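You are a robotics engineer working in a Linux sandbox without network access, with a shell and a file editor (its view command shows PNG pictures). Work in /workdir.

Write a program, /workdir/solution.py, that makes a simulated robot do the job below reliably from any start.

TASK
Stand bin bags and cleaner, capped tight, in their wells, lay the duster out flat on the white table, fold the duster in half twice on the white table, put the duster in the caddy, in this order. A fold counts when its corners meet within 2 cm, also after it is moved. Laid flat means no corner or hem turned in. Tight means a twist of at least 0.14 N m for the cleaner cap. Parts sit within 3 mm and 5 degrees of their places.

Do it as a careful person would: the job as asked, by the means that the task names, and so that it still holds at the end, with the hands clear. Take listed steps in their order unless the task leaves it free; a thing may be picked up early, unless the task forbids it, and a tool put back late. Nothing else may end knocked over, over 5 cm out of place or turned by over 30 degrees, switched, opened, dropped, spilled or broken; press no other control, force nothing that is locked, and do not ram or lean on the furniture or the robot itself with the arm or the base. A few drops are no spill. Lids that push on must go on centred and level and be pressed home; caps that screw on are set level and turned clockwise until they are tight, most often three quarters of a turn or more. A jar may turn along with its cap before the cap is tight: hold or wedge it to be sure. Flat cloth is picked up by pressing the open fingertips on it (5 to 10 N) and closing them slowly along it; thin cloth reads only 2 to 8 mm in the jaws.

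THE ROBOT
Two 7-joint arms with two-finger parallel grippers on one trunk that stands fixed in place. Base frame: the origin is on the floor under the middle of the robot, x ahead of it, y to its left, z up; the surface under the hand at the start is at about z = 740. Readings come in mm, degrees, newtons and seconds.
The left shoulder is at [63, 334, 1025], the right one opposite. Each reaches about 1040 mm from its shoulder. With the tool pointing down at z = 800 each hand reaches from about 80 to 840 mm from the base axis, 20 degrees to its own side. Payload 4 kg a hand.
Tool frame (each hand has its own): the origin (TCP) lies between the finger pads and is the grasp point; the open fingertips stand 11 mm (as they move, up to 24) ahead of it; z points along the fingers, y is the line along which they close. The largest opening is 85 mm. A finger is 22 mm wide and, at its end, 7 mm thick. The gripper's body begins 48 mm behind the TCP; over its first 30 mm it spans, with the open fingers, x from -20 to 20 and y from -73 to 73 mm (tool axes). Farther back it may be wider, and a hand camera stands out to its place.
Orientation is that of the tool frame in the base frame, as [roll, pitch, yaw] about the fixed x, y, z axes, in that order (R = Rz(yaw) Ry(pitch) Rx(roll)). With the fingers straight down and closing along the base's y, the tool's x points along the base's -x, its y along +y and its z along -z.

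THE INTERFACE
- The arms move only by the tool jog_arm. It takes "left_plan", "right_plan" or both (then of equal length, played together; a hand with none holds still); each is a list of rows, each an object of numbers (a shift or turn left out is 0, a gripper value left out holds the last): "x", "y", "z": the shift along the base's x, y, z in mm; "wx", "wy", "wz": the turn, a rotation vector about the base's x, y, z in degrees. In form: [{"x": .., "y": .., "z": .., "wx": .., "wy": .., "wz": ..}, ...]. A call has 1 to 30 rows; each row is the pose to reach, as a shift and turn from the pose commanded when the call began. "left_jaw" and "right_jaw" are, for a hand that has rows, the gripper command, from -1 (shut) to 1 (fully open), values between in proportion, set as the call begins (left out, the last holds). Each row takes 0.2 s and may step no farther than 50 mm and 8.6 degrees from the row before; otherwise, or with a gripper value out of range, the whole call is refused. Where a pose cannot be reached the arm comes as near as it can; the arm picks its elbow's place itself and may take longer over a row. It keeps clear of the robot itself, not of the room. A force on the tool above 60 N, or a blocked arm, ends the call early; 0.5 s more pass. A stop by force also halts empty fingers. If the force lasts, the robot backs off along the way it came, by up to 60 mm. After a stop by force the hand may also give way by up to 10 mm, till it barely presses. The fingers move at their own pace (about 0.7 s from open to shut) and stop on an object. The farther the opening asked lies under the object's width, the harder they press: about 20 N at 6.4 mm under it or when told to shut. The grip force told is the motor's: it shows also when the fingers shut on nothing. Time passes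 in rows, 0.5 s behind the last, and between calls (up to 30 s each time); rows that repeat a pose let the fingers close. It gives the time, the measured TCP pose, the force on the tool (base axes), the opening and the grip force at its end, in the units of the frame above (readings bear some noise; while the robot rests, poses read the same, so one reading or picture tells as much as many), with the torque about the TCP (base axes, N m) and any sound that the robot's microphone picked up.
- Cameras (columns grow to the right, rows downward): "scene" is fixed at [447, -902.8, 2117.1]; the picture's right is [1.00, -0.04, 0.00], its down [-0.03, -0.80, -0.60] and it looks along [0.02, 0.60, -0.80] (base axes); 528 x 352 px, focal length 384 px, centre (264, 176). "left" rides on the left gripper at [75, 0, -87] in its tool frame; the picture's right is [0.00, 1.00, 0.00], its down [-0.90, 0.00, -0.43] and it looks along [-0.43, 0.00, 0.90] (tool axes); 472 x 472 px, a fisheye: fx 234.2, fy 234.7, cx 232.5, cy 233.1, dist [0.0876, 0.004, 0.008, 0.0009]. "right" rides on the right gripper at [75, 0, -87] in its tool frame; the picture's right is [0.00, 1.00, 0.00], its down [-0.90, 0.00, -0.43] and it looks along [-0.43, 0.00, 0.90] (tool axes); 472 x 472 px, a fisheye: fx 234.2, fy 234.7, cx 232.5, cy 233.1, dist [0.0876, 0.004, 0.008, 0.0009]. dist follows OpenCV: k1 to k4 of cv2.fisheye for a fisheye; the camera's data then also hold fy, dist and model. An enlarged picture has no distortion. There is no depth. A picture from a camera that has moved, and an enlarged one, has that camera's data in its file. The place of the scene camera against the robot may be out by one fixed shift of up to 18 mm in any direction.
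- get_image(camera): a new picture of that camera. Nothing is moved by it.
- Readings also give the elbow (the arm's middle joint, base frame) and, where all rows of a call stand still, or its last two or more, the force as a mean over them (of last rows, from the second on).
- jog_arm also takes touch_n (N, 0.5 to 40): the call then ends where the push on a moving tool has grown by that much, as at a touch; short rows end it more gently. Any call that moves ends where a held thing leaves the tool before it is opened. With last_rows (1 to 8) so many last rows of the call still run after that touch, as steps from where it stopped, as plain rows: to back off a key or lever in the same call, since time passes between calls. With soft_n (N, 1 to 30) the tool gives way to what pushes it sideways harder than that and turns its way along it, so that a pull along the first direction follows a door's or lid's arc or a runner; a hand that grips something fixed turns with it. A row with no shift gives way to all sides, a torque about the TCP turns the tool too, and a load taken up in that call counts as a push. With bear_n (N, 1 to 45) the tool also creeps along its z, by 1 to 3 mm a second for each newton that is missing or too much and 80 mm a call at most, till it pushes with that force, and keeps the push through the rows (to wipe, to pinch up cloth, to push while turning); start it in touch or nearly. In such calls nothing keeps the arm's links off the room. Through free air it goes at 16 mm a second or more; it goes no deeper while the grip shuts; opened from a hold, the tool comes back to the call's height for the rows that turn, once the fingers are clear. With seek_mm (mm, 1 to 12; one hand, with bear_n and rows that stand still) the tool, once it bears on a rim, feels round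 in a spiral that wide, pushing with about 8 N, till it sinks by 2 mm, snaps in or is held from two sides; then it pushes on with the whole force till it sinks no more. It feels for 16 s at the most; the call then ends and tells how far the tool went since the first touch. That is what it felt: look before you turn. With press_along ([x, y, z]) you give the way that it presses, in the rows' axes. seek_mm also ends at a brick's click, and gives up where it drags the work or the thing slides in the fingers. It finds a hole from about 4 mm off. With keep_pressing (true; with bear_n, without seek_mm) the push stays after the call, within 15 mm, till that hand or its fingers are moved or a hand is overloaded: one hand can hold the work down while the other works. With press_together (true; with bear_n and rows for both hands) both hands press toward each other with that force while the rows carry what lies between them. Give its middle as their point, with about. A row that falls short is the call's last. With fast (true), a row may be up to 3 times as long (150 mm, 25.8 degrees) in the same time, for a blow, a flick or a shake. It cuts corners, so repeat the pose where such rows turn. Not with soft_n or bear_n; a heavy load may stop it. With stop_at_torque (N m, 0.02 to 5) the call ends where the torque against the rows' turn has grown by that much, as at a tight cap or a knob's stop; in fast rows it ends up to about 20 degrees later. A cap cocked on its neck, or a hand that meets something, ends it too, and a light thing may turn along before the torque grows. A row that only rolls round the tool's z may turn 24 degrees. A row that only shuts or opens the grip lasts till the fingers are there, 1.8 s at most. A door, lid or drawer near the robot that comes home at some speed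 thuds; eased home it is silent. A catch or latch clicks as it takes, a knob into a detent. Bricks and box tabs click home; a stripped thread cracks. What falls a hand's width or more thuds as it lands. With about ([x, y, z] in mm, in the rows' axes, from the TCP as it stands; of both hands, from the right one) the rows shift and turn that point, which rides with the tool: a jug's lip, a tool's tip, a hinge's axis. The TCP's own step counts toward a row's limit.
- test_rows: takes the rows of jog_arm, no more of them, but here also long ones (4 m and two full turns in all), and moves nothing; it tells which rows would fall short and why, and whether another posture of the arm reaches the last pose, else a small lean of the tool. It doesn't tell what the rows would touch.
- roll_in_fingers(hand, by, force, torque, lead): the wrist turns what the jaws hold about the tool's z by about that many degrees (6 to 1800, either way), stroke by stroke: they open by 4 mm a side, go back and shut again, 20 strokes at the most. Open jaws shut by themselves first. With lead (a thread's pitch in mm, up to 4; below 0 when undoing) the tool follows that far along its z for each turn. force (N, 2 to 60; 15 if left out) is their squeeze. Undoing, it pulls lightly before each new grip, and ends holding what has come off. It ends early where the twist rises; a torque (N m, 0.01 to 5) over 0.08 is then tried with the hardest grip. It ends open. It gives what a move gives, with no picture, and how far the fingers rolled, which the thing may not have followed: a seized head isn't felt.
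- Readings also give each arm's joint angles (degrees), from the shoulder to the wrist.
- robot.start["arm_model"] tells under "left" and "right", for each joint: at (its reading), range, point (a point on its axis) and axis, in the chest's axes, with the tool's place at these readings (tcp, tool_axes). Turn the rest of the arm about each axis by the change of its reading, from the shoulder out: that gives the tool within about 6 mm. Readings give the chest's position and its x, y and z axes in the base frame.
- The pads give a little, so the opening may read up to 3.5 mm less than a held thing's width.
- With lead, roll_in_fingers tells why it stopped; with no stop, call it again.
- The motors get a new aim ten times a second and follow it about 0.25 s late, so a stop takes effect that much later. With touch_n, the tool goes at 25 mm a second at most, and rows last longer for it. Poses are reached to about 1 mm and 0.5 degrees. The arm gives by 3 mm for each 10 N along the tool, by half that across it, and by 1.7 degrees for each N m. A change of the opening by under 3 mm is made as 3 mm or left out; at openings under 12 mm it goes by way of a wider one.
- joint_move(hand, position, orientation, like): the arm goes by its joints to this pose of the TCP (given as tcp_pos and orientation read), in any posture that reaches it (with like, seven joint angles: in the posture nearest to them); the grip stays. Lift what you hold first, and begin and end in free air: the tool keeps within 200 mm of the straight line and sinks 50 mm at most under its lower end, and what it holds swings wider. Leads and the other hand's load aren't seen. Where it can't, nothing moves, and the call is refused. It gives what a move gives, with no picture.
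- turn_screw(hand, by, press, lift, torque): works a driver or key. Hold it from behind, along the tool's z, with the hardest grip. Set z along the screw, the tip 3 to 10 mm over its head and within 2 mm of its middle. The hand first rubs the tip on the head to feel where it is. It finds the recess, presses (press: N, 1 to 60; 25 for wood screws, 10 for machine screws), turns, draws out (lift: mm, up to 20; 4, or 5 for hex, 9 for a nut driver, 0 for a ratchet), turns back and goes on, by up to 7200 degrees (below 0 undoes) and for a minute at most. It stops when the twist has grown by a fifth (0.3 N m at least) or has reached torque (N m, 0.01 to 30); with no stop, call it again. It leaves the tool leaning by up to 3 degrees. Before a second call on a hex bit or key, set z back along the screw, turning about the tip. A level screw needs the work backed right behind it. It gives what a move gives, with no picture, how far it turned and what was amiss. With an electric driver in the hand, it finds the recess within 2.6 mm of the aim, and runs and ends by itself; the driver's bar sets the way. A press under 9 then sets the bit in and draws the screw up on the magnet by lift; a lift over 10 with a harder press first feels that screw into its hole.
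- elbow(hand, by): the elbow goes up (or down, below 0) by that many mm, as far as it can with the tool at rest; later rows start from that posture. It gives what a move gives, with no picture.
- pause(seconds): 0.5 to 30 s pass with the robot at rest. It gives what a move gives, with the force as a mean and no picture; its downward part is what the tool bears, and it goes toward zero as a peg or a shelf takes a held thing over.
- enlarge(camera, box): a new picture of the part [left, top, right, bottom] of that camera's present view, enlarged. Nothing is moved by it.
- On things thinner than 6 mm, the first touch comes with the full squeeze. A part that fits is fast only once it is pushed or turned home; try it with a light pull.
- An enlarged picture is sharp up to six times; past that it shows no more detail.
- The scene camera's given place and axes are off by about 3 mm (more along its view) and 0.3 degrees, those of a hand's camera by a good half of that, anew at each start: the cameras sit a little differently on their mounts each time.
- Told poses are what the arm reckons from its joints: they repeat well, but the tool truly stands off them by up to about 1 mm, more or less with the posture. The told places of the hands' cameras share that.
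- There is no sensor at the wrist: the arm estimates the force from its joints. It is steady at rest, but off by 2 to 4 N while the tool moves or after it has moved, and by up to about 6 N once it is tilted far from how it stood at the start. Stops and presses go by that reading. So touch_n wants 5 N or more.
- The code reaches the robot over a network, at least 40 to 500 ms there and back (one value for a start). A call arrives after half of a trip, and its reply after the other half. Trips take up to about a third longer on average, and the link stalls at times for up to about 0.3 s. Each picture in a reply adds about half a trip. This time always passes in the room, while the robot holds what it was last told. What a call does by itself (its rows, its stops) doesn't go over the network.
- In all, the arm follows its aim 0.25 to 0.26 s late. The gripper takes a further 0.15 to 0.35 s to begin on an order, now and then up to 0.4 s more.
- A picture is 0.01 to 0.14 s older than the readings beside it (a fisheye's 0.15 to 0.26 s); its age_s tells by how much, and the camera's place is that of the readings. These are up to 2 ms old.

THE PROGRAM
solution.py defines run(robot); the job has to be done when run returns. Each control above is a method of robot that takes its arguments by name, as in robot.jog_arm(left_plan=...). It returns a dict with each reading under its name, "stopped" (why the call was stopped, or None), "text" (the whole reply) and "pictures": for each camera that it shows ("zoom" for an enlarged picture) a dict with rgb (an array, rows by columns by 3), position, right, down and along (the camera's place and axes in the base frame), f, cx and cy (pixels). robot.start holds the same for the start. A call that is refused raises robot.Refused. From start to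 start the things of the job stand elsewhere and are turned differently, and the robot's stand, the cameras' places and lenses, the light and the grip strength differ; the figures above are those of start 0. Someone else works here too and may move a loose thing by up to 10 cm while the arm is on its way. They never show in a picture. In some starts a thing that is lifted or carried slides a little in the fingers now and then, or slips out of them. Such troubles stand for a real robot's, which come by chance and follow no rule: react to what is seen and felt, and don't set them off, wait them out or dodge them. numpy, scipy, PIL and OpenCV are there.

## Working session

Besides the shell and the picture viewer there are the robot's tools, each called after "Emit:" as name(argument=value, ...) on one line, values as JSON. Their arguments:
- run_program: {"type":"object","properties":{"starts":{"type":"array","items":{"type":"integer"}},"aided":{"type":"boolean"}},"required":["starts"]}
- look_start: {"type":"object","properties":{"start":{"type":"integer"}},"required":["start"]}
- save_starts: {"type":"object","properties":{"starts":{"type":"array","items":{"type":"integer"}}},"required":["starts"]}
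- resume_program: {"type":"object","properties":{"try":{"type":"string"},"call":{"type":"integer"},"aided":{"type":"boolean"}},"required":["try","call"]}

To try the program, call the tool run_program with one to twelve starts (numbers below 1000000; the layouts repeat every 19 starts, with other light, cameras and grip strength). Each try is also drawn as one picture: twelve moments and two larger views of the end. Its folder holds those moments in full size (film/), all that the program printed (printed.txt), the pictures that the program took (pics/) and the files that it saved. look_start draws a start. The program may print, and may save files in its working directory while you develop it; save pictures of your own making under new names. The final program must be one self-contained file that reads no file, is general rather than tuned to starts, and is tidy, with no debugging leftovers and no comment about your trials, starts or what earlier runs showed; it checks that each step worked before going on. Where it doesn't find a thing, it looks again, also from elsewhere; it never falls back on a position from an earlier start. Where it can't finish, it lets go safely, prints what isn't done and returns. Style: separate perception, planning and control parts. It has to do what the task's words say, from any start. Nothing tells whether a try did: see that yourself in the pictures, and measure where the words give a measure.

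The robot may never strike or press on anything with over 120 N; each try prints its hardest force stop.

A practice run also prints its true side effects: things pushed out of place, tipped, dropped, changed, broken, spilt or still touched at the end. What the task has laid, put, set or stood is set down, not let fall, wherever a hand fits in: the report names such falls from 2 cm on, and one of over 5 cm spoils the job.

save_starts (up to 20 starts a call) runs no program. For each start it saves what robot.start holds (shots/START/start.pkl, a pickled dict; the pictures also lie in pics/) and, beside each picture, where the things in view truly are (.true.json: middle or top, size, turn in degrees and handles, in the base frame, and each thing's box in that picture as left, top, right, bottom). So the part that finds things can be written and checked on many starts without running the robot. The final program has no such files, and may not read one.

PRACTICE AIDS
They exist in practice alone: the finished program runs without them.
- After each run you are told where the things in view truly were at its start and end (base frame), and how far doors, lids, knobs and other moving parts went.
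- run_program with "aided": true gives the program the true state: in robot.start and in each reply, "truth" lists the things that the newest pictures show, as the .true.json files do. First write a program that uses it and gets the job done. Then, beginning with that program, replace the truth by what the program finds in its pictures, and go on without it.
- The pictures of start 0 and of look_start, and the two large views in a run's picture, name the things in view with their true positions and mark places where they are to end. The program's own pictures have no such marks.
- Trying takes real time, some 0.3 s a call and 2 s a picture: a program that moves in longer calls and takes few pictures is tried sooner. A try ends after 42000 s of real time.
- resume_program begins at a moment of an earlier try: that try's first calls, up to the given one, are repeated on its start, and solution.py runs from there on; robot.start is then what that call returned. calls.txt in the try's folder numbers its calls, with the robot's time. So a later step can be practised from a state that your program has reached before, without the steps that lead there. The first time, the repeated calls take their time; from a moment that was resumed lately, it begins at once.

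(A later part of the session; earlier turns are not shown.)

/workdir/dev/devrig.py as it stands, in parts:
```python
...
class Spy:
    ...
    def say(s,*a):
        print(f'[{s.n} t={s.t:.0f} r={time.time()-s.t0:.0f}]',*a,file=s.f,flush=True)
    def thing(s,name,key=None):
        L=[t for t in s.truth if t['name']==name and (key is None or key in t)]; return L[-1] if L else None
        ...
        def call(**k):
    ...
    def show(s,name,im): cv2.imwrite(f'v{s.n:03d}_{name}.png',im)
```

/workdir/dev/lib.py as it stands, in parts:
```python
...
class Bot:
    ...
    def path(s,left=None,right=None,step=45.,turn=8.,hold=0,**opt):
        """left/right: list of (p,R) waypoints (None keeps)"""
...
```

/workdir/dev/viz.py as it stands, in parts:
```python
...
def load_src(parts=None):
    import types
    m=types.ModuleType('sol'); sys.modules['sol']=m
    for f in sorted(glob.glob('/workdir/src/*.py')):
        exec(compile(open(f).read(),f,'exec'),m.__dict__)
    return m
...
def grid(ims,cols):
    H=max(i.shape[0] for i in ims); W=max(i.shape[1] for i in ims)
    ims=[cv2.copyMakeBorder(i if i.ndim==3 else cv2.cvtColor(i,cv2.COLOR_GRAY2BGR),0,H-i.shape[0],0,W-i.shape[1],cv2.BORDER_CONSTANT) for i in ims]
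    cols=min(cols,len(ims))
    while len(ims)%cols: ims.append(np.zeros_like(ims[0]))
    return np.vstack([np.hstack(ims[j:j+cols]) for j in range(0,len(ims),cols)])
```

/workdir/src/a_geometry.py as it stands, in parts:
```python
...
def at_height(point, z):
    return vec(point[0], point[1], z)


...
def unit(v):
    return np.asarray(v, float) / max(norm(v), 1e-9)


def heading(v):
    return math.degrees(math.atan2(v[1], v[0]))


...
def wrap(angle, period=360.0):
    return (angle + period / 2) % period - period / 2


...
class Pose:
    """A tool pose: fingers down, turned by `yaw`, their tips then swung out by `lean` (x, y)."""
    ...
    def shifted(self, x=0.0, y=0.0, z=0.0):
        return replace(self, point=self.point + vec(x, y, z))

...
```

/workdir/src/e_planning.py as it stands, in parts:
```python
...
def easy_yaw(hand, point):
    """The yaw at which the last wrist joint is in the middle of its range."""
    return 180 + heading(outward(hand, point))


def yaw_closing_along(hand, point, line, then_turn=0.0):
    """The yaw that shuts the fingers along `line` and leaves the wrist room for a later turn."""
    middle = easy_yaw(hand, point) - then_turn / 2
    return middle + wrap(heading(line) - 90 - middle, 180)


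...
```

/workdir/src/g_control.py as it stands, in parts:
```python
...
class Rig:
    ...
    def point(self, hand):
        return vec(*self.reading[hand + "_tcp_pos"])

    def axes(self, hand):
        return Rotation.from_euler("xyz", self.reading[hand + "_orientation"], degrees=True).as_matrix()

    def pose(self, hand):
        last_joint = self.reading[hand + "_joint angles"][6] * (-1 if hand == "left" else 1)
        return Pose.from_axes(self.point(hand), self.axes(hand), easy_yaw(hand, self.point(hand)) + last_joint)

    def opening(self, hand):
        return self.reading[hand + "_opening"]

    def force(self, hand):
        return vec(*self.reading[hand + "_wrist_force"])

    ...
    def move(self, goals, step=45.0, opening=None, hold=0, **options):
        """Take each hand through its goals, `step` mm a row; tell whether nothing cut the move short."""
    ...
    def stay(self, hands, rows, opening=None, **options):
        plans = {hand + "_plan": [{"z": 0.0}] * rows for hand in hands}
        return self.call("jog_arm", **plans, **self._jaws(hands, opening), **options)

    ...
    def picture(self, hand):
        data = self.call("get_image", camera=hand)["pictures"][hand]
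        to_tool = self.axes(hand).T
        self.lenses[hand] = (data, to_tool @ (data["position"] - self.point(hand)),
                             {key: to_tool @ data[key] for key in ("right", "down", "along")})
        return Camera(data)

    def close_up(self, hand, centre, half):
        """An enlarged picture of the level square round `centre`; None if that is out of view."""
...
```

```bash
cd /workdir; cat src/c_cloth_vision.py; cat dev/devrig.py dev/exp1.py dev/viz.py; cat solution.py
```

```text
# ----------------------------------------------------------------------
# The duster
# ----------------------------------------------------------------------

class TopView:
    """Pictures from one viewpoint, redrawn as seen from straight above on the level z.

    Rows run along x and columns along y; later pictures cover earlier ones.
    """

    def __init__(self, cameras, centre, half, z, step):
        self.camera, self.z, self.step = cameras[0], z, step
        half = np.broadcast_to(np.asarray(half, float), 2)
        self.origin = np.asarray(centre, float)[:2] - half
        rows, columns = np.mgrid[:int(2 * half[0] / step), :int(2 * half[1] / step)]
        self.places = np.dstack([self.origin[0] + rows * step, self.origin[1] + columns * step,
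                                 np.full(rows.shape, z)])
        self.rgb = np.ones(rows.shape + (3,), np.float32)
        self.seen = np.zeros(rows.shape, bool)
        for camera in cameras:
            pixels = camera.project(self.places).astype(np.float32)
            last = vec(*camera.rgb.shape[1::-1]) - 1
            margin = np.minimum(pixels, last - pixels).min(-1)
            share = np.where(self.seen, np.clip((margin - 2) / 12, 0, 1), margin > 0)[..., None]
            drawn = cv2.remap(camera.rgb.astype(np.float32), pixels[..., 0], pixels[..., 1], cv2.INTER_CUBIC,
                              borderMode=cv2.BORDER_REPLICATE)
            self.rgb += (share * (drawn.clip(1, 255) - self.rgb)).astype(np.float32)
            self.seen |= margin > 0

    def place(self, cell):
        return self.origin + np.asarray(cell, float) * self.step

    def cell(self, place):
        return (np.asarray(place, float)[..., :2] - self.origin) / self.step

    def sample(self, image, places):
        cells = np.moveaxis(self.cell(places), -1, 0)
        return ndimage.map_coordinates(np.asarray(image, np.float32), cells, order=1, mode="nearest")

    def disc(self, diameter):
        size = int(diameter / self.step) | 1
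        return cv2.getStructuringElement(cv2.MORPH_ELLIPSE, (size, size))

    def morph(self, image, operation, diameter):
        if image.dtype == bool:
            return cv2.morphologyEx(image.astype(np.uint8), operation, self.disc(diameter)) > 0
        return cv2.morphologyEx(image, operation, self.disc(diameter))

    def blur(self, image, sigma):
        return cv2.GaussianBlur(np.asarray(image, np.float32), (0, 0), sigma / self.step)


def white_balanced(rgb):
    """The colours with the cast taken out that the brightest grey parts show."""
    pixels = rgb.reshape(-1, 3)[::7]
    grey = pixels[pixels.min(1) > 0.7 * pixels.max(1)]
    if len(grey) < 50:
        return rgb
    bright = grey[grey.sum(1) >= np.percentile(grey.sum(1), 60)]
    white = np.median(bright, axis=0)
    return rgb * (white.mean() / white).astype(np.float32)


@dataclass
class Corner:
    """A corner of the duster: its tip, the headings of its two hems and how clearly it shows."""
    tip: np.ndarray
    hems: tuple
    score: float

    @property
    def inward(self):
        return unit(direction(self.hems[0]) + direction(self.hems[1]))

    @property
    def angle(self):
        return abs(wrap(self.hems[1] - self.hems[0]))


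class ClothView(TopView):
    """The duster's green, its dark hem and its outline in a top view."""

    def __init__(self, cameras, centre, half, z=TABLE_Z + 5, step=1.0):
        super().__init__(cameras, centre, half, z, step)
        red, green, blue = np.moveaxis(self.blur(white_balanced(self.rgb), 0.7), -1, 0)
        tint = (green - np.maximum(red, blue)) / (green + 8)
        self.green = (tint > 0.13) & (red > blue - 0.12 * green) & self.seen
        self.green = self.morph(self.green, cv2.MORPH_OPEN, 3)
        around = self.morph(green, cv2.MORPH_CLOSE, 9)
        darkness = (around - green) / (around + 4)
        greyness = np.clip((0.42 - tint) / 0.2, 0, 1)
        near_green = self.morph(self.green, cv2.MORPH_DILATE, 13)
        self.hem = np.clip((darkness - 0.12) / 0.25, 0, 1) * greyness * near_green * self.seen
        self.mask = self._largest(self.morph(self.green | (self.hem > 0.5), cv2.MORPH_CLOSE, 5))

    @staticmethod
    def _largest(mask):
        labels, count = ndimage.label(mask)
        if not count:
            return mask
        return ndimage.binary_fill_holes(labels == 1 + np.argmax(np.bincount(labels.ravel())[1:]))

    @property
    def area(self):
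        return self.mask.sum() * self.step ** 2

    def outline(self):
        contours, _ = cv2.findContours(self.mask.astype(np.uint8), cv2.RETR_EXTERNAL, cv2.CHAIN_APPROX_NONE)
        return self.place(max(contours, key=len)[:, 0, ::-1])

    def corners(self, least=0.35):
        """The places where two hems end in a right angle round green cloth, the clearest first."""
        seeds = self.place(np.argwhere((self.hem > 0.4) & self.morph(self.mask, cv2.MORPH_DILATE, 7)))
        if not len(seeds):
            return []
        headings = np.arange(0, 360, 6)
        spokes = np.array([direction(a) for a in headings])

        def along(image, radii):
            return self.sample(image, seeds[:, None, None] + spokes[None, :, None] * radii[:, None])

        hem = self.blur(self.morph(self.hem, cv2.MORPH_DILATE, 2), 0.6)
        stretches = along(hem, np.linspace(3, 19, 9)).reshape(len(seeds), -1, 3, 3).mean(-1)
        arm = 0.5 * (stretches.min(-1) + stretches.mean(-1))
        onward = np.roll(along(hem, np.linspace(6, 14, 4)).mean(-1), len(headings) // 2, axis=1)
        fill = along(self.green & (self.hem < 0.3), np.linspace(8, 16, 3)).mean(-1)
        best = np.full(len(seeds), -1.0)
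        best_hems = np.zeros((len(seeds), 2))
        for gap in range(10, 21):
            inside = np.mean([np.roll(fill, -k, axis=1) for k in range(4, gap - 3)], axis=0)
            score = (np.minimum(arm, np.roll(arm, -gap, axis=1)) * inside
                     - 0.5 * np.maximum(onward, np.roll(onward, -gap, axis=1))
                     - 0.25 * ((gap - 15) / 5) ** 2)
            first = score.argmax(1)
            better = score.max(1) > best
            best[better] = score.max(1)[better]
            best_hems[better] = np.stack([headings[first], headings[first] + 6 * gap], 1)[better]
        found = []
        for i in np.argsort(-best):
            if best[i] < least:
                break
            if all(norm(seeds[i] - other.tip[:2]) > 10 for other in found):
                found.append(Corner(at_height(seeds[i], self.z), tuple(best_hems[i]), float(best[i])))
        return found
"""development only: logging wrapper"""
import os,re,time,pickle,sys,traceback,json
sys.path.insert(0,'/workdir/dev')
from viz import *
class Spy:
    def __init__(s,robot):
        s._r=robot; s.start=robot.start; s.Refused=robot.Refused; s.n=0; s.t0=time.time(); s.truth=robot.start.get('truth',[]); s.f=open('log.txt','w'); s.t=robot.start.get('t',0)
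        s.no=int(re.search(r'start(\d+)',os.getcwd()).group(1)); s.pics=[]
    def say(s,*a):
        print(f'[{s.n} t={s.t:.0f} r={time.time()-s.t0:.0f}]',*a,file=s.f,flush=True)
    def thing(s,name,key=None):
        L=[t for t in s.truth if t['name']==name and (key is None or key in t)]; return L[-1] if L else None
    def duster(s):
        d=s.thing('duster'); return (str([[int(a) for a in c] for c in d['own_corners']]).replace(' ','')+f" open={d['lies_open']} top={d['top_z']:.0f}") if d else ''
    def __getattr__(s,name):
        def call(**k):
            s.n+=1
            try: r=getattr(s._r,name)(**k)
            except s.Refused as e:
                s.say('REFUSED',name,e); raise
            if r.get('truth'):
                new=r['truth']; names={t['name'] for t in new}; s.truth=[t for t in s.truth if t['name'] not in names]+new
            if 't' in r:
                s.t=r['t']; hs=[h for h in ('left','right') if h+'_plan' in k or k.get('hand')==h] or ['left','right']
                o=f"{name} "+' '.join(f'{a}={round(v,2) if isinstance(v,float) else v}' for a,v in k.items() if not a.endswith('_plan') and a not in('position','orientation','like'))
                for h in hs: o+=f" |{h[0]} n={len(k.get(h+'_plan',[]))} p={r[h+'_tcp_pos']} f={r[h+'_wrist_force']} tz={r[h+'_ft_torque'][2]} o={r[h+'_opening']} g={r[h+'_grip_force']} j={[round(a) for a in r[h+'_joint angles']]}".replace(', ',',')
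                extra=[l for l in r['text'].split('\n') if not l.startswith(('left_','right_','t:','chest','left joints','right joints'))]
                if extra: o+=' !! '+' | '.join(extra)
                print(f'    c{s.n} t={s.t:.1f}',o,'#',s.duster(),file=s.f,flush=True)
            for c,p in r.get('pictures',{}).items():
                s.pics.append((s.n,k.get('camera'),[float(a) for a in p['position']],float(p['f']),float(p['cx']),s.truth))
            return r
        return call
    def keep(s,name,obj):
        pickle.dump(dict(obj=obj,truth=s.truth,call=s.n),open(f'k{s.n:03d}_{name}.pkl','wb'))
    def show(s,name,im): cv2.imwrite(f'v{s.n:03d}_{name}.png',im)
from devrig import *
S=load_src(); globals().update({k:v for k,v in S.__dict__.items() if not k.startswith('__')})
def camd(c): return dict(rgb=c.rgb,position=c.position,right=c.axes[0],down=c.axes[1],along=c.axes[2],f=c.focal[0],fy=c.focal[1],cx=c.centre[0],cy=c.centre[1],**(dict(dist=c.dist,model='fisheye') if c.dist is not None else {}))
def look(rig,spy,centre,hand='left',dist=430,half=270,name='look'):
    centre=at_height(centre,745)
    rig.move({hand:viewing_pose(hand,centre,dist)},opening=85)
    cams=[rig.close_up(hand,centre,half)]
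    v=ClothView(cams,centre,half,step=2.0); o=v.outline(); lo,hi=o.min(0)-15,o.max(0)+15
    n=np.ceil((hi-lo)/200).astype(int); h=(hi-lo)/n/2
    for i in range(n[0]):
        for j in range(n[1]):
            c=rig.close_up(hand,at_height(lo+h*(2*vec(i,j)+1),745),h+4)
            if c is not None: cams.append(c)
    v=ClothView(cams,(lo+hi)/2,(hi-lo)/2+10,step=0.7); cs=v.corners(0.5)
    spy.keep(name,dict(cams=[camd(c) for c in cams],centre=(lo+hi)/2,half=(hi-lo)/2+10))
    spy.show(name,draw(v,cs,spy.thing('duster')['own_corners'])); spy.say(name,'area',round(v.area),spy.duster())
    return v,cs
def matched(spy,v,cs):
    out={}
    for i,t in enumerate(spy.thing('duster')['own_corners']):
        t=np.array(t); p=v.camera.slide(t,v.z)
        near=[c for c in cs if norm(c.tip-p)<7 and c.score>0.6]
        if near: out[i]=replace(near[0],tip=t)
    return out
def pinch(rig,spy,grips,opening=45,inset=11):
    """grips: hand->(corner,yaw)"""
    P={h:Pose(at_height(c.tip[:2]+c.inward*inset,max(c.tip[2],745)+28),y) for h,(c,y) in grips.items()}
    rig.move({h:[p.at(900),p.at(820),p] for h,p in P.items()},opening=opening,step=[45,45,25])
    for k in range(4):
        rig.stay(P,4,bear_n=7)
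        if all(rig.force(h)[2]>4 for h in P): break
    rig.stay(P,3,opening=0,bear_n=7)
    spy.say('pinched',[rig.opening(h) for h in P])
def release(rig,away,opening=40):
    rig.stay(away,2,opening=opening)
    rig.move({h:[rig.pose(h).shifted(*(d*15),30),rig.pose(h).shifted(*(d*15),130)] for h,d in away.items()},step=[20,45])
def drag(rig,spy,c,tab):
    turn=wrap(-90-heading(c.inward)); 
    yaw=yaw_closing_along('left',c.tip,c.inward,turn); pinch(rig,spy,{'left':(c,yaw)})
    x=min(tab[0],560); y0=tab[1]-90; top=Pose(vec(x,y0+40,1205),yaw+turn)
    rig.move({'left':[rig.pose('left').at(900),Pose(vec(x,tab[1]+200,1205),yaw+turn),top]},hold=2)
    rig.move({'left':[Pose(vec(x,y0+330,880),yaw+turn),Pose(vec(x,y0+460,775),yaw+turn)]},step=30)
    release(rig,{'left':vec(0,1)})
def spread(rig,spy,cl,cr,tab,mode):
    xn=max(tab[0]-250,330); yc=tab[1]+40
    grips={}; yaws={}
    for h,c,o,e2 in (('left',cl,cr,-90),('right',cr,cl,90)):
        e=heading(o.tip-c.tip); phi=wrap(heading(c.inward)-e); t0=wrap(e2-e)
        side=np.sign(phi) if abs(phi)>15 else 0
        if mode=='neutral': side=0
        t1=t0+side*90-phi
        trail=1 if h=='left' else -1   # sign of phi for cloth trailing toward +x
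        t2=t1 if side==0 else t1-trail*45
        spy.say(h,'phi',round(phi),'turns',round(t1),round(t2))
        lo,hi=min(0,t1,t2),max(0,t1,t2)
        y=yaw_closing_along(h,c.tip,c.inward,lo+hi); grips[h]=(c,y); yaws[h]=(y+t1,y+t2)
    rig.move({'right':Pose(vec(*(cr.tip[:2]+vec(0,-80)),950),grips['right'][1]),'left':Pose(vec(*(cl.tip[:2]+vec(0,60)),950),grips['left'][1])})
    pinch(rig,spy,grips)
    sg={'left':1,'right':-1}; w=139
    P=lambda h,x,z,k,lean=0: Pose(vec(x,yc+sg[h]*w,z),yaws[h][0]+(yaws[h][1]-yaws[h][0])*k,vec(lean,0))
    rig.move({h:[rig.pose(h).at(880),P(h,xn+150,1100,0),P(h,xn+350,1100,0,30)] for h in HANDS},hold=2,step=40)
    spy.say('hang',[rig.opening(h) for h in HANDS]); rig.picture('left'); 
    rig.move({h:[P(h,xn+300,1050,0,25),P(h,xn+90,830,0.6,15),P(h,xn+12,772,1)] for h in HANDS},step=25)
    release(rig,{h:unit(vec(-1,sg[h])) for h in HANDS})
    rig.move({'right':Pose(vec(430,-300,1000),180)})
    return vec(xn+150,yc)
def run(robot):
    spy=Spy(robot); rig=Rig(spy)
    try:
        tab=np.array(spy.thing('white table')['top'])
        rig.unwind('right',Pose(vec(430,-300,1050),180)); rig.unwind('left',Pose(vec(430,300,1050),180))
        for it in range(4):
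            d=spy.thing('duster'); v,cs=look(rig,spy,d['centre']); m=matched(spy,v,cs); d=spy.thing('duster')
            spy.say('matched',list(m))
            if d['lies_open']>0.96 and len(m)==4 or it==3: break
            pairs=[(a,b) for a in m.values() for b in m.values() if a.tip[1]>b.tip[1] and 200<norm(a.tip-b.tip)<310 and reaches_upright('right',at_height(b.tip,767)) and max(a.tip[2],b.tip[2])<770 and abs([i for i in m if m[i] is a][0]-[i for i in m if m[i] is b][0])%2==1]
            if pairs:
                a,b=max(pairs,key=lambda p:p[0].score+p[1].score+(p[0].tip[1]-p[1].tip[1])/300); spy.say('spread',a,b); spread(rig,spy,a,b,tab,'side')
            elif m:
                c=min(m.values(),key=lambda c:c.tip[2]-30*c.score); spy.say('drag',c); drag(rig,spy,c,tab)
            else:
                o=v.outline(); mid=o.mean(0); p=o[np.argmax(np.linalg.norm(o-mid,axis=1))]; a=heading(mid-p)
                spy.say('drag any',p); drag(rig,spy,Corner(at_height(p,752),(a-45,a+45),0),tab)
    except Exception: spy.say(traceback.format_exc())
import json, glob, os, sys, cv2, numpy as np
def load_src(parts=None):
    import types
    m=types.ModuleType('sol'); sys.modules['sol']=m
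    for f in sorted(glob.glob('/workdir/src/*.py')):
        exec(compile(open(f).read(),f,'exec'),m.__dict__)
    return m
def load_pic(S,f):
    d=json.load(open(f[:-4]+'.json')); d['rgb']=cv2.imread(f)[...,::-1].copy(); return S.Camera(d)
def draw(v,corners=(),truth=(),gain=1.4,scale=1):
    im=np.clip(v.rgb[...,::-1]*gain,0,255).astype(np.uint8).copy()
    if scale!=1: im=cv2.resize(im,None,fx=scale,fy=scale,interpolation=cv2.INTER_CUBIC)
    px=lambda p: tuple(int(round(a)) for a in (v.cell(np.array(p)[:2])[::-1]+0.5)*scale-0.5)
    for i,t in enumerate(truth):
        t=v.camera.slide(np.array(t,float),v.z); cv2.circle(im,px(t),7,(255,255,0),1); cv2.putText(im,str(i),px(t+[-6,6,0]),0,0.4,(255,255,0),1)
    for c in corners:
        for h in c.hems: cv2.line(im,px(c.tip),px(c.tip[:2]+18*np.array([np.cos(np.radians(h)),np.sin(np.radians(h))])),(0,0,255),1)
        cv2.putText(im,f'{c.score:.2f}',px(c.tip[:2]+[14,4]),0,0.4,(0,255,255),1)
    return im
def grid(ims,cols):
    H=max(i.shape[0] for i in ims); W=max(i.shape[1] for i in ims)
    ims=[cv2.copyMakeBorder(i if i.ndim==3 else cv2.cvtColor(i,cv2.COLOR_GRAY2BGR),0,H-i.shape[0],0,W-i.shape[1],cv2.BORDER_CONSTANT) for i in ims]
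    cols=min(cols,len(ims))
    while len(ims)%cols: ims.append(np.zeros_like(ims[0]))
    return np.vstack([np.hstack(ims[j:j+cols]) for j in range(0,len(ims),cols)])
import sys; sys.path.insert(0,'/workdir/dev')
from exp1 import run
```

```bash
cd /workdir; ls runs/005_start7 runs/005_start13; cut -c1-330 runs/005_start7/log.txt | tail -40; cat runs/005_start7/calls.txt | tail -12; cat shots/0/pics/000_scene.true.json | head -150 | tr -d ' \n' | cut -c1-3000
```

```text
runs/005_start13:
calls.txt
film
film.png
k009_look.pkl
k024_look.pkl
k037_look.pkl
k056_look.pkl
log.txt
pics
printed.txt
solution.py
v009_look.png
v024_look.png
v037_look.png
v056_look.png

runs/005_start7:
calls.txt
film
film.png
k009_look.pkl
k022_look.pkl
k038_look.pkl
k056_look.pkl
log.txt
pics
printed.txt
solution.py
v009_look.png
v022_look.png
v038_look.png
v056_look.png
[12 t=25 r=55] pinched [1.7]
    c13 t=27.3 jog_arm  |l n=21 p=[565.7,286.5,1041.5] f=[-1.0,-0.4,0.6] tz=0.15 o=0.0 g=20.4 j=[-2,27,-11,73,5,78,19] !! stopped in row 8 (left hand): the held thing left the tool; the commanded pose is now the measured one # [[399,332,750],[501,192,743],[576,244,754],[624,452,743]] open=0.45 top=791
    c14 t=30.6 jog_arm  |l n=13 p=[539.8,310.2,775.6] f=[-1.5,-0.2,1.5] tz=0.01 o=0.0 g=20.1 j=[-1,43,-4,99,4,38,-6] # [[395,355,749],[484,216,745],[574,255,761],[624,453,743]] open=0.43 top=788
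    c15 t=32.3 jog_arm left_jaw=-0.06 |l n=2 p=[539.6,310.0,774.7] f=[-0.4,-0.6,0.5] tz=0.18 o=39.6 g=0.1 j=[0,43,-4,99,4,38,-6] # [[393,361,750],[477,198,749],[574,258,754],[622,457,743]] open=0.47 top=789
    c16 t=34.0 jog_arm  |l n=5 p=[539.3,325.4,904.9] f=[-0.3,0.0,0.1] tz=0.05 o=39.9 g=0.0 j=[-3,31,-5,92,3,57,-3] # [[392,361,750],[476,196,750],[574,259,755],[621,460,743]] open=0.49 top=791
    c17 t=35.7 jog_arm left_jaw=1.0 |l n=5 p=[473.3,328.6,1088.7] f=[-0.7,-0.2,-0.7] tz=-0.01 o=85.1 g=0.1 j=[-4,14,-6,83,1,83,-1] # [[392,361,750],[476,196,750],[574,259,755],[621,460,743]] open=0.49 top=791
[22 t=36 r=102] look area 42116 [[392,361,750],[476,196,750],[574,259,755],[621,460,743]] open=0.49 top=791
[22 t=36 r=102] matched [0, 1, 2, 3]
[22 t=36 r=102] drag Corner(tip=array([621., 460., 743.]), hems=(np.float64(204.0), np.float64(300.0)), score=0.9840297698974609)
    c23 t=41.5 jog_arm left_jaw=0.06 |l n=10 p=[618.0,449.2,772.6] f=[-0.4,1.4,0.8] tz=0.03 o=45.2 g=0.0 j=[-15,52,-5,78,5,50,26] # [[392,361,750],[476,196,750],[574,259,755],[621,460,743]] open=0.49 top=791
    c24 t=43.0 jog_arm bear_n=7 |l n=4 p=[618.2,449.5,765.7] f=[-1.3,1.4,3.8] tz=0.17 o=45.5 g=0.5 j=[-15,53,-5,78,5,50,26] # [[392,361,750],[476,196,750],[574,259,755],[621,460,743]] open=0.49 top=791
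    c25 t=44.5 jog_arm bear_n=7 |l n=4 p=[618.2,449.5,765.2] f=[-1.1,1.8,5.8] tz=0.2 o=45.5 g=1.3 j=[-15,53,-5,78,5,50,26] # [[392,361,750],[476,196,750],[574,259,755],[621,460,743]] open=0.49 top=791
    c26 t=47.0 jog_arm left_jaw=-1.0 bear_n=7 |l n=3 p=[618.8,448.7,767.6] f=[-0.5,1.5,6.7] tz=0.12 o=3.6 g=24.7 j=[-15,53,-5,78,6,50,26] # [[393,362,750],[476,196,750],[574,259,755],[620,450,743]] open=0.49 top=791
[26 t=47 r=135] pinched [3.6]
    c27 t=51.9 jog_arm  |l n=21 p=[538.5,-109.3,1200.5] f=[-0.7,0.9,-0.3] tz=-0.11 o=3.3 g=24.6 j=[41,39,-5,25,4,96,-44] # [[497,-28,927],[584,-108,784],[635,-167,948],[545,-114,1177]] open=0.15 top=1192
    c28 t=56.8 jog_arm  |l n=21 p=[540.3,309.8,774.7] f=[-1.3,-1.1,1.5] tz=0.12 o=3.3 g=24.5 j=[0,43,-4,99,4,38,-5] # [[328,136,745],[547,-64,752],[695,104,749],[540,311,750]] open=0.85 top=773
    c29 t=58.5 jog_arm left_jaw=-0.06 |l n=2 p=[540.4,310.0,775.1] f=[-1.2,-1.5,1.6] tz=0.12 o=40.3 g=0.0 j=[0,43,-4,99,4,38,-6] # [[328,136,745],[547,-64,752],[695,103,749],[541,328,752]] open=0.86 top=773
    c30 t=60.4 jog_arm  |l n=5 p=[539.9,324.8,905.6] f=[-0.9,-0.6,0.1] tz=0.17 o=40.3 g=0.0 j=[-3,31,-5,92,3,57,-3] # [[328,136,745],[547,-64,752],[695,103,749],[540,334,743]] open=0.86 top=773
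    c31 t=63.2 jog_arm left_jaw=1.0 |l n=7 p=[448.9,133.6,1087.7] f=[-0.2,1.0,-1.6] tz=0.12 o=85.1 g=0.1 j=[20,17,-10,78,3,85,-29] # [[328,136,745],[547,-64,752],[695,103,749],[540,334,743]] open=0.86 top=773
[38 t=63 r=213] look area 74825 [[328,136,745],[547,-64,752],[695,103,749],[540,334,743]] open=0.86 top=773
[38 t=63 r=213] matched [0, 1, 3]
[38 t=63 r=213] spread Corner(tip=array([328., 136., 745.]), hems=(np.float64(312.0), np.float64(402.0)), score=0.9905411005020142) Corner(tip=array([547., -64., 752.]), hems=(np.float64(54.0), np.float64(144.0)), score=0.9932190179824829)
[38 t=63 r=213] left phi 39 turns 3 -42
[38 t=63 r=213] right phi -39 turns -99 -54
    c39 t=70.9 jog_arm  |l n=12 p=[327.8,196.4,949.2] f=[-1.6,0.6,-0.4] tz=0.15 o=85.1 g=0.1 j=[6,7,-23,119,3,54,63] |r n=12 p=[546.7,-143.7,949.3] f=[0.6,1.2,3.4] tz=0.01 o=85.1 g=0.0 j=[14,34,-12,79,7,68,-18] # [[328,136,745],[547,-64,752],[695,103,749],[540,334,743]] open=0.86 top=773
    c40 t=73.8 jog_arm left_jaw=0.06 right_jaw=0.06 |l n=7 p=[339.1,135.4,773.9] f=[-1.3,-0.2,-0.5] tz=0.04 o=45.2 g=0.2 j=[24,34,-14,126,21,22,37] |r n=7 p=[545.5,-53.4,780.9] f=[0.1,0.9,2.0] tz=0.0 o=45.2 g=0.1 j=[24,50,-9,81,9,49,-28] # [[328,135,747],[547,-64,752],[695,103,749],[540,334,743]] open=0.86 top=773
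    c41 t=75.3 jog_arm bear_n=7 |l n=4 p=[339.4,134.9,766.5] f=[-2.2,-0.5,2.2] tz=0.03 o=45.2 g=0.1 j=[25,35,-13,126,22,21,37] |r n=4 p=[545.3,-53.4,775.2] f=[-0.1,2.0,1.8] tz=-0.08 o=45.2 g=0.0 j=[24,51,-9,81,9,49,-28] # [[328,134,743],[547,-64,752],[695,103,749],[540,334,743]] open=0.86 top=773
    c42 t=76.8 jog_arm bear_n=7 |l n=4 p=[340.6,134.5,764.6] f=[-1.8,2.1,5.9] tz=0.07 o=45.9 g=0.5 j=[26,35,-12,126,22,20,36] |r n=4 p=[545.3,-53.3,769.2] f=[-1.2,1.8,1.3] tz=0.13 o=45.2 g=0.1 j=[24,51,-9,81,10,48,-28] # [[329,134,743],[547,-63,752],[695,103,749],[540,334,743]] open=0.86 top=773
    c43 t=78.3 jog_arm bear_n=7 |l n=4 p=[340.7,134.4,764.5] f=[-1.7,2.4,6.4] tz=0.09 o=45.9 g=0.9 j=[26,35,-12,126,22,20,36] |r n=4 p=[545.7,-53.1,765.8] f=[-0.5,-0.3,6.5] tz=0.14 o=45.2 g=0.2 j=[24,52,-9,81,10,48,-28] # [[329,134,743],[548,-64,749],[695,103,749],[540,334,743]] open=0.86 top=773
    c44 t=80.2 jog_arm left_jaw=-1.0 right_jaw=-1.0 bear_n=7 |l n=3 p=[343.1,131.5,768.3] f=[-0.1,-1.2,2.0] tz=0.04 o=2.3 g=24.6 j=[26,35,-12,126,22,20,36] |r n=3 p=[544.1,-49.9,768.2] f=[0.1,1.9,4.1] tz=0.02 o=3.3 g=25.0 j=[24,52,-9,81,9,48,-28] !! stopped in row 1 (left hand): the held thing left the tool; the commanded pose i
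[44 t=80 r=261] pinched [2.3, 3.3]
    c45 t=85.6 jog_arm  |l n=23 p=[679.1,117.6,1099.8] f=[0.2,-2.7,-0.3] tz=0.14 o=2.3 g=24.8 j=[15,29,-17,66,25,60,55] |r n=23 p=[680.2,-158.2,1100.7] f=[1.8,3.7,2.7] tz=-0.01 o=2.6 g=25.0 j=[30,26,16,71,1,55,-108] # [[688,117,1084],[684,-159,1093],[690,-172,802],[690,120,798]] open=0.09 top=1093
[45 t=86 r=299] hang [2.3, 2.6]
    c47 t=90.6 jog_arm  |l n=20 p=[343.8,119.4,772.8] f=[-0.3,-4.0,-0.3] tz=0.28 o=2.3 g=24.2 j=[17,37,-27,124,39,26,60] |r n=20 p=[344.6,-159.1,772.1] f=[2.7,3.5,1.6] tz=-0.04 o=2.6 g=24.4 j=[26,33,-7,128,11,19,-87] # [[344,120,755],[346,-161,764],[620,-168,744],[613,128,743]] open=1.0 top=764
    c48 t=92.3 jog_arm left_jaw=-0.06 right_jaw=-0.06 |l n=2 p=[342.3,121.6,771.6] f=[-1.4,0.7,0.3] tz=0.22 o=40.3 g=0.0 j=[17,38,-27,124,38,27,61] |r n=2 p=[342.3,-160.9,770.9] f=[2.4,-0.4,2.3] tz=-0.04 o=39.6 g=0.1 j=[26,33,-6,128,11,19,-87] # [[348,120,752],[326,-168,755],[620,-168,744],[613,128,743]] open=0.99 top=755
    c49 t=94.8 jog_arm  |l n=5 p=[331.4,132.4,900.4] f=[-1.5,0.4,-0.5] tz=0.02 o=40.3 g=0.1 j=[1,21,-45,118,20,48,77] |r n=5 p=[333.2,-171.4,900.8] f=[1.3,0.8,1.3] tz=0.0 o=39.6 g=0.1 j=[20,14,-12,122,4,45,-79] # [[329,122,753],[326,-168,755],[620,-168,744],[613,128,743]] open=1.0 top=758
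    c50 t=97.5 jog_arm  |r n=6 p=[429.1,-300.1,999.0] f=[1.1,0.6,3.4] tz=0.11 o=39.6 g=0.0 j=[-23,14,-34,102,9,67,-14] # [[329,122,753],[326,-168,755],[620,-168,744],[613,128,743]] open=1.0 top=758
    c51 t=101.6 jog_arm left_jaw=1.0 |l n=17 p=[395.0,-21.3,1087.8] f=[-1.0,0.8,0.6] tz=0.15 o=85.1 g=0.1 j=[37,25,-16,68,7,88,-52] # [[329,122,753],[326,-168,755],[620,-168,744],[613,128,743]] open=1.0 top=758
[56 t=102 r=369] look area 87763 [[329,122,753],[326,-168,755],[620,-168,744],[613,128,743]] open=1.0 top=758
[56 t=102 r=369] matched [0, 1, 2, 3]
45 85.6 s jog_arm
46 85.8 s get_image
47 90.6 s jog_arm
48 92.3 s jog_arm
49 94.8 s jog_arm
50 97.5 s jog_arm
51 101.6 s jog_arm
52 101.8 s enlarge
53 102.1 s enlarge
54 102.4 s enlarge
55 102.7 s enlarge
56 103.1 s enlarge
{"time_s":0.0,"things":[{"name":"cleanerbottle","centre":[416.0,-391.0,810.0],"size":[50.0,50.0,140.0],"yaw":164.0,"tilt":0,"foot_top_z":[740.0,880.0],"box":[244,277,259,302]},{"name":"binbagroll","centre":[462.0,-21.0,800.0],"size":[36.0,36.0,120.0],"yaw":-177.0,"tilt":0,"foot_top_z":[740.0,860.0],"box":[257,190,266,213]},{"name":"cleanercap","centre":[428.0,-115.0,750.0],"size":[34.0,34.0,21.0],"yaw":123.0,"tilt":0,"foot_top_z":[740.0,761.0],"box":[249,223,258,233]},{"name":"duster","centre":[631.0,435.0,761.0],"corners":[[515.0,393.0,761.0],[697.0,369.0,753.0],[690.0,542.0,769.0],[634.0,586.0,746.0]],"top_z":802.0,"own_corners":[[515.0,393.0,761.0],[624.0,345.0,748.0],[640.0,396.0,794.0],[670.0,582.0,743.0]],"lies_open":0.31,"box":[269,106,309,143]},{"name":"whitetable","top":[640.0,90.0,740.0],"size":[1180.0,560.0],"yaw":-90.0},{"name":"caddy","top":[620.0,-180.0,744.0],"size":[214.0,214.0],"yaw":-90.0},{"name":"caddy","centre":[620.0,-220.0,762.0],"size":[300.0,220.0,45.0],"yaw":-90.0,"tilt":0,"foot_top_z":[740.0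,785.0],"box":[273,213,338,289]}]}
```

View /workdir/start0/pics/000_scene.png

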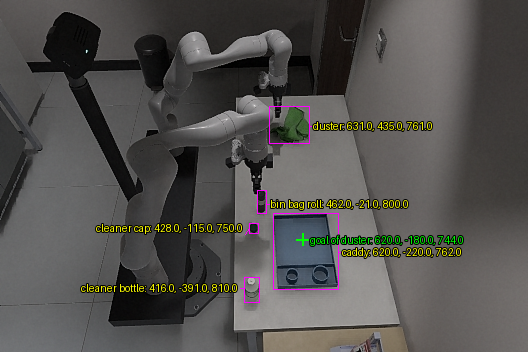

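```bash
cd /workdir; cat > dev/exp2.py <<'EOF'
from devrig import *
S=load_src(); globals().update({k:v for k,v in S.__dict__.items() if not k.startswith('__')})
def corners(rig,spy):
    return np.array(spy.thing('duster')['own_corners'])
def side(rig,spy,p,name,ims):
    c=rig.close_up('right',at_height(p,755),45); im=c.rgb[...,::-1].copy(); cv2.putText(im,name,(5,20),0,0.6,(0,0,255),2); ims.append(im)
def run(robot):
    spy=Spy(robot); rig=Rig(spy)
    try:
        rig.stay(['left'],1); rig.picture('left')
        C=corners(rig,spy); i=3; ims=[]
        inw=unit(C.mean(0)[:2]-C[i][:2]); tip=C[i][:2]
        perp=vec(-inw[1],inw[0]); 
        if perp[1]>0: perp=-perp
        yaw=yaw_closing_along('left',tip,inw)
        rig.move({'left':Pose(at_height(tip,900),yaw)},opening=45)
        # right hand looks from the side
        w=Pose(at_height(tip+perp*230,830),heading(-perp),-perp*45)
        w.yaw=easy_yaw('right',w.point)+wrap(w.yaw-easy_yaw('right',w.point))
        spy.say('watch',w,tip,inw,perp)
        rig.move({'right':[w.at(950),w]},opening=85)
        for (o,inset,f) in [(45,11,7)]:
            p=Pose(at_height(tip+inw*inset,773),yaw)
            rig.move({'left':[p.at(820),p]},opening=o,step=[45,25])
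            for k in range(4):
                rig.stay(['left'],4,bear_n=f)
                if rig.force('left')[2]>f-3: break
            side(rig,spy,tip,'down',ims)
            for oo in (32,22,14,0):
                rig.stay(['left'],3,opening=oo,bear_n=f); side(rig,spy,tip,f'o{oo} {rig.opening("left")}',ims)
            rig.move({'left':rig.pose('left').shifted(z=25)},step=10); side(rig,spy,tip,f'up {rig.opening("left")}',ims)
        spy.show('side',grid(ims,3))
    except Exception: spy.say(traceback.format_exc())
EOF
cat > solution.py <<'EOF'
import sys; sys.path.insert(0,'/workdir/dev')
from exp2 import run
EOF
```

```text
(no output)
```

Emit:
resume_program(try="005_start7", call=56, aided=true)

```text
start 7: the program ran to its end; ended at 126 s after 19 calls; force stops 0; side effects: cloth green is still touched; picture: runs/006_start7/film.png
truly, at the start (base frame, mm): cleaner bottle middle [335.0, -418.0, 810.0], turned -114.0 degrees; bin bag roll middle [322.0, -544.0, 800.0], turned -122.0 degrees; cleaner cap middle [288.0, -191.0, 750.0], turned 10.0 degrees; duster middle [534.0, 286.0, 759.0], its own corners [[409.0, 329.0, 746.0], [502.0, 195.0, 746.0], [526.0, 220.0, 791.0], [599.0, 426.0, 743.0]], 33% lying open; white table top [540.0, -60.0, 740.0], turned -90.0 degrees; caddy top [520.0, -330.0, 744.0], turned -90.0 degrees; rag middle [471.0, -829.0, 752.0], its own corners [[425.0, -764.0, 743.0], [420.0, -775.0, 749.0], [398.0, -780.0, 743.0], [413.0, -769.0, 758.0]], 31% lying open; order thirteen bag middle [660.0, -800.0, 868.0], turned -87.0 degrees; order fifteen bag middle [660.0, -925.0, 868.0], turned -85.0 degrees
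truly, at the end (base frame, mm): cleaner bottle middle [335.0, -418.0, 810.0], turned -114.0 degrees; bin bag roll middle [322.0, -544.0, 800.0], turned -122.0 degrees; cleaner cap middle [288.0, -191.0, 750.0], turned 10.0 degrees; duster middle [481.0, -9.0, 744.0], its own corners [[338.0, 133.0, 752.0], [338.0, -157.0, 756.0], [632.0, -154.0, 744.0], [605.0, 121.0, 766.0]], 99% lying open; white table top [540.0, -60.0, 740.0], turned -90.0 degrees; caddy top [520.0, -330.0, 744.0], turned -90.0 degrees
truly, parts that move: door lever turns from 0 (shut) to 40 (open) degrees: -0 at the start, -0 to -0 on the way, -0 at the end
```

```bash
cd /workdir; cut -c1-330 runs/006_start7/log.txt; ls runs/006_start7
```

```text
    c1 t=104.1 jog_arm  |l n=1 p=[394.7,-20.7,1087.8] f=[-1.1,1.2,0.5] tz=0.19 o=85.1 g=0.0 j=[37,25,-16,68,6,88,-52] # [[329,122,753],[326,-168,755],[620,-168,744],[613,128,743]] open=1.0 top=758
    c3 t=106.8 jog_arm left_jaw=0.06 |l n=8 p=[612.9,128.4,899.6] f=[-0.8,0.6,-0.7] tz=0.11 o=45.2 g=0.0 j=[10,47,-20,66,15,70,14] # [[329,122,753],[326,-168,755],[620,-168,744],[613,128,743]] open=1.0 top=758
[3 t=107 r=7] watch Pose(point=array([780.32161992, -29.80835056, 830.        ]), yaw=136.67599040574112, lean=array([-32.73683868,  30.87554685])) [613. 128.] [-0.68612326 -0.7274853 ] [ 0.7274853  -0.68612326]
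    c4 t=110.8 jog_arm right_jaw=1.0 |r n=13 p=[777.3,-24.9,877.6] f=[2.2,4.2,1.0] tz=0.32 o=85.1 g=0.0 j=[0,72,-30,34,-15,65,-47] !! stops so far: 1 | stopped in row 13 (right hand): the arm was blocked (hand on something outside); the commanded pose is now the measured one # [[329,122,753],[326,-168,755],[620,-168,744],[613,12
    c5 t=112.3 jog_arm left_jaw=0.06 |l n=4 p=[604.7,118.8,774.0] f=[-1.7,-0.3,1.1] tz=0.13 o=45.2 g=0.0 j=[12,55,-18,74,18,53,10] !! stops so far: 1 # [[329,122,753],[326,-168,755],[620,-168,744],[613,128,743]] open=1.0 top=758
    c6 t=113.8 jog_arm bear_n=7 |l n=4 p=[604.5,119.3,766.1] f=[-1.9,-0.7,3.6] tz=0.11 o=45.2 g=0.1 j=[12,55,-17,75,18,52,10] !! stops so far: 1 # [[329,122,753],[326,-168,755],[620,-168,744],[612,128,743]] open=1.0 top=758
    c7 t=115.3 jog_arm bear_n=7 |l n=4 p=[604.8,119.2,765.1] f=[-2.6,0.0,6.5] tz=0.09 o=45.5 g=1.1 j=[12,56,-17,75,18,52,10] !! stops so far: 1 # [[329,122,753],[326,-168,755],[620,-168,744],[612,128,743]] open=1.0 top=758
    c10 t=117.6 jog_arm left_jaw=-0.25 bear_n=7 |l n=3 p=[604.7,117.3,766.6] f=[-1.1,-2.0,7.6] tz=0.17 o=32.3 g=1.5 j=[12,56,-17,74,18,53,10] !! stops so far: 1 # [[329,123,753],[327,-167,756],[621,-166,743],[614,127,743]] open=1.0 top=756
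    c12 t=120.0 jog_arm left_jaw=-0.48 bear_n=7 |l n=3 p=[604.9,117.6,767.3] f=[-1.6,-1.2,7.4] tz=0.09 o=20.5 g=1.3 j=[12,56,-18,74,18,53,10] !! stops so far: 1 # [[332,127,752],[331,-163,756],[625,-161,743],[609,123,743]] open=1.0 top=756
    c14 t=121.8 jog_arm left_jaw=-0.67 bear_n=7 |l n=3 p=[605.0,118.1,767.7] f=[-1.7,-1.3,5.7] tz=0.13 o=12.9 g=0.9 j=[12,55,-18,74,18,53,10] !! stops so far: 1 # [[335,130,752],[334,-160,755],[629,-158,743],[608,121,743]] open=1.0 top=757
    c16 t=124.2 jog_arm left_jaw=-1.0 bear_n=7 |l n=3 p=[605.2,118.0,767.7] f=[-2.3,0.6,6.7] tz=0.23 o=3.6 g=24.8 j=[12,55,-17,74,18,53,10] !! stops so far: 1 # [[338,133,752],[337,-157,756],[632,-155,744],[606,119,744]] open=0.99 top=757
    c18 t=125.8 jog_arm  |l n=3 p=[604.2,119.8,789.4] f=[-2.4,0.1,0.2] tz=0.09 o=3.6 g=25.0 j=[12,53,-18,74,17,55,10] !! stops so far: 1 # [[338,133,752],[338,-157,756],[632,-154,743],[605,121,765]] open=0.99 top=778
calls.txt
film
film.png
log.txt
pics
printed.txt
solution.py
v019_side.png
```

```bash
cd /workdir; cp runs/006_start7/v*_side.png tmp/a.png
```

```text
(no output)
```

View /workdir/tmp/a.png

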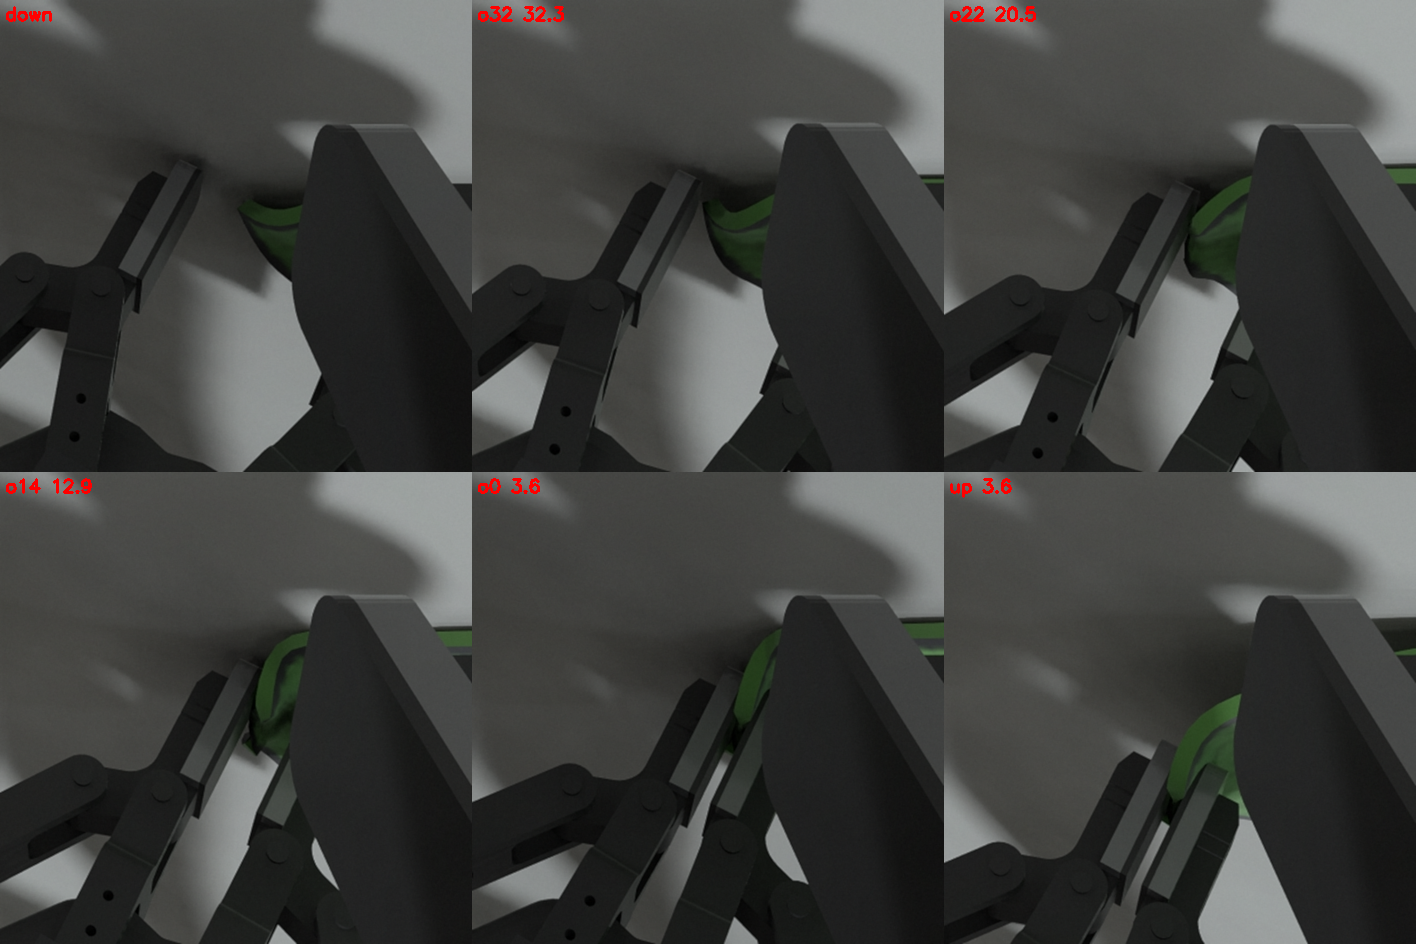

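```bash
cd /workdir; cat > dev/exp2.py <<'EOF'
from devrig import *
S=load_src(); globals().update({k:v for k,v in S.__dict__.items() if not k.startswith('__')})
def corners(rig,spy):
    return np.array(spy.thing('duster')['own_corners'])
def own(rig,h,name,ims):
    c=rig.close_up(h,rig.point(h)+rig.axes(h)[:,2]*20,42); im=cv2.resize(np.clip(c.rgb[...,::-1]*1.3,0,255).astype(np.uint8),(300,300),interpolation=cv2.INTER_AREA); cv2.putText(im,name,(5,20),0,0.5,(0,0,255),2); ims.append(im)
def ahead(o): return np.interp(o,[0,20,32,45,60,70,85],[24,24,23.3,22,19,16.5,11])
def trial(rig,spy,h,i,ims,o=45,inset=11,f=7,lean=0,across=False,still=False,steps=1):
    C=corners(rig,spy); tip=C[i][:2]; inw=unit(unit(C[(i+1)%4][:2]-tip)+unit(C[i-1][:2]-tip))
    line=vec(-inw[1],inw[0]) if across else inw
    yaw=yaw_closing_along(h,tip,line)
    p=Pose(at_height(tip+inw*inset,743+3+o/2*math.sin(math.radians(lean))),yaw,inw*lean); p.point=p.point-p.axes[:,2]*ahead(o)
    rig.move({h:[rig.pose(h).at(860),p.at(860),p.at(810),p]},opening=o,step=[45,45,45,25])
    for k in range(4):
        rig.stay([h],4,bear_n=f,press_along=[0,0,-1])
        if rig.force(h)[2]>f-3: break
    own(rig,h,f'o{o} in{inset} l{lean} a{across:d} s{still:d}',ims)
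    for k in range(steps):
        oo=o*(1-(k+1)/steps); sh=inw*(o/steps/2 if still else 0)
        rig.call('jog_arm',**{h+'_plan':[dict(x=sh[0]*s,y=sh[1]*s) for s in (0.3,0.7,1)],h+'_jaw':2*oo/85-1},bear_n=f,press_along=[0,0,-1])
    own(rig,h,f'{rig.opening(h)}',ims); C1=corners(rig,spy); at=rig.pose(h)
    rig.move({h:at.shifted(*(inw*15),60)},step=20); own(rig,h,f'{rig.opening(h)}',ims); C2=corners(rig,spy)
    rel=rig.axes(h).T@(C2[i]-rig.point(h)); op=rig.opening(h)
    rig.move({h:at.shifted(z=4)},step=20); rig.stay([h],2,opening=40); rig.move({h:at.shifted(z=45)},step=20); own(rig,h,'released',ims); C3=corners(rig,spy)
    spy.say('TRIAL',h,i,dict(o=o,inset=inset,f=f,lean=lean,across=across,still=still,steps=steps),'opening',op,'tip in tool',rel.round(),'slide',(C1[(i+2)%4]-C[(i+2)%4]).round(),'tip after',(C3[i]-C[i]).round())
def run(robot):
    spy=Spy(robot); rig=Rig(spy); ims=[]
    try:
        rig.stay(['left'],1); rig.picture('left')
        exec(open('/workdir/tmp/trials.py').read())
    except Exception: spy.say(traceback.format_exc())
    spy.show('own',grid(ims,4))
EOF
cat > tmp/trials.py <<'EOF'
trial(rig,spy,'left',3,ims,o=60,inset=22,still=True,steps=3)
trial(rig,spy,'left',0,ims,o=45,inset=15,lean=20)
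rig.move({'left':Pose(vec(430,300,950),180)})
trial(rig,spy,'right',2,ims,o=50,inset=30,across=True)
trial(rig,spy,'right',1,ims,o=50,inset=42)
EOF
```

```text
(no output)
```

Emit:
resume_program(try="005_start7", call=56, aided=true)

```text
start 7: the program ran to its end; ended at 178 s after 51 calls; force stops 0; side effects: none; picture: runs/007_start7/film.png
truly, at the start (base frame, mm): cleaner bottle middle [335.0, -418.0, 810.0], turned -114.0 degrees; bin bag roll middle [322.0, -544.0, 800.0], turned -122.0 degrees; cleaner cap middle [288.0, -191.0, 750.0], turned 10.0 degrees; duster middle [534.0, 286.0, 759.0], its own corners [[409.0, 329.0, 746.0], [502.0, 195.0, 746.0], [526.0, 220.0, 791.0], [599.0, 426.0, 743.0]], 33% lying open; white table top [540.0, -60.0, 740.0], turned -90.0 degrees; caddy top [520.0, -330.0, 744.0], turned -90.0 degrees; rag middle [471.0, -829.0, 752.0], its own corners [[425.0, -764.0, 743.0], [420.0, -775.0, 749.0], [398.0, -780.0, 743.0], [413.0, -769.0, 758.0]], 31% lying open; order thirteen bag middle [660.0, -800.0, 868.0], turned -87.0 degrees; order fifteen bag middle [660.0, -925.0, 868.0], turned -85.0 degrees
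truly, at the end (base frame, mm): cleaner bottle middle [335.0, -418.0, 810.0], turned -114.0 degrees; bin bag roll middle [322.0, -544.0, 800.0], turned -122.0 degrees; cleaner cap middle [288.0, -191.0, 750.0], turned 10.0 degrees; duster middle [466.0, -28.0, 744.0], its own corners [[319.0, 115.0, 751.0], [331.0, -173.0, 745.0], [611.0, -172.0, 755.0], [610.0, 112.0, 745.0]], 97% lying open; white table top [540.0, -60.0, 740.0], turned -90.0 degrees; caddy top [520.0, -330.0, 744.0], turned -90.0 degrees; caddy middle [520.0, -370.0, 762.0], turned -90.0 degrees
```

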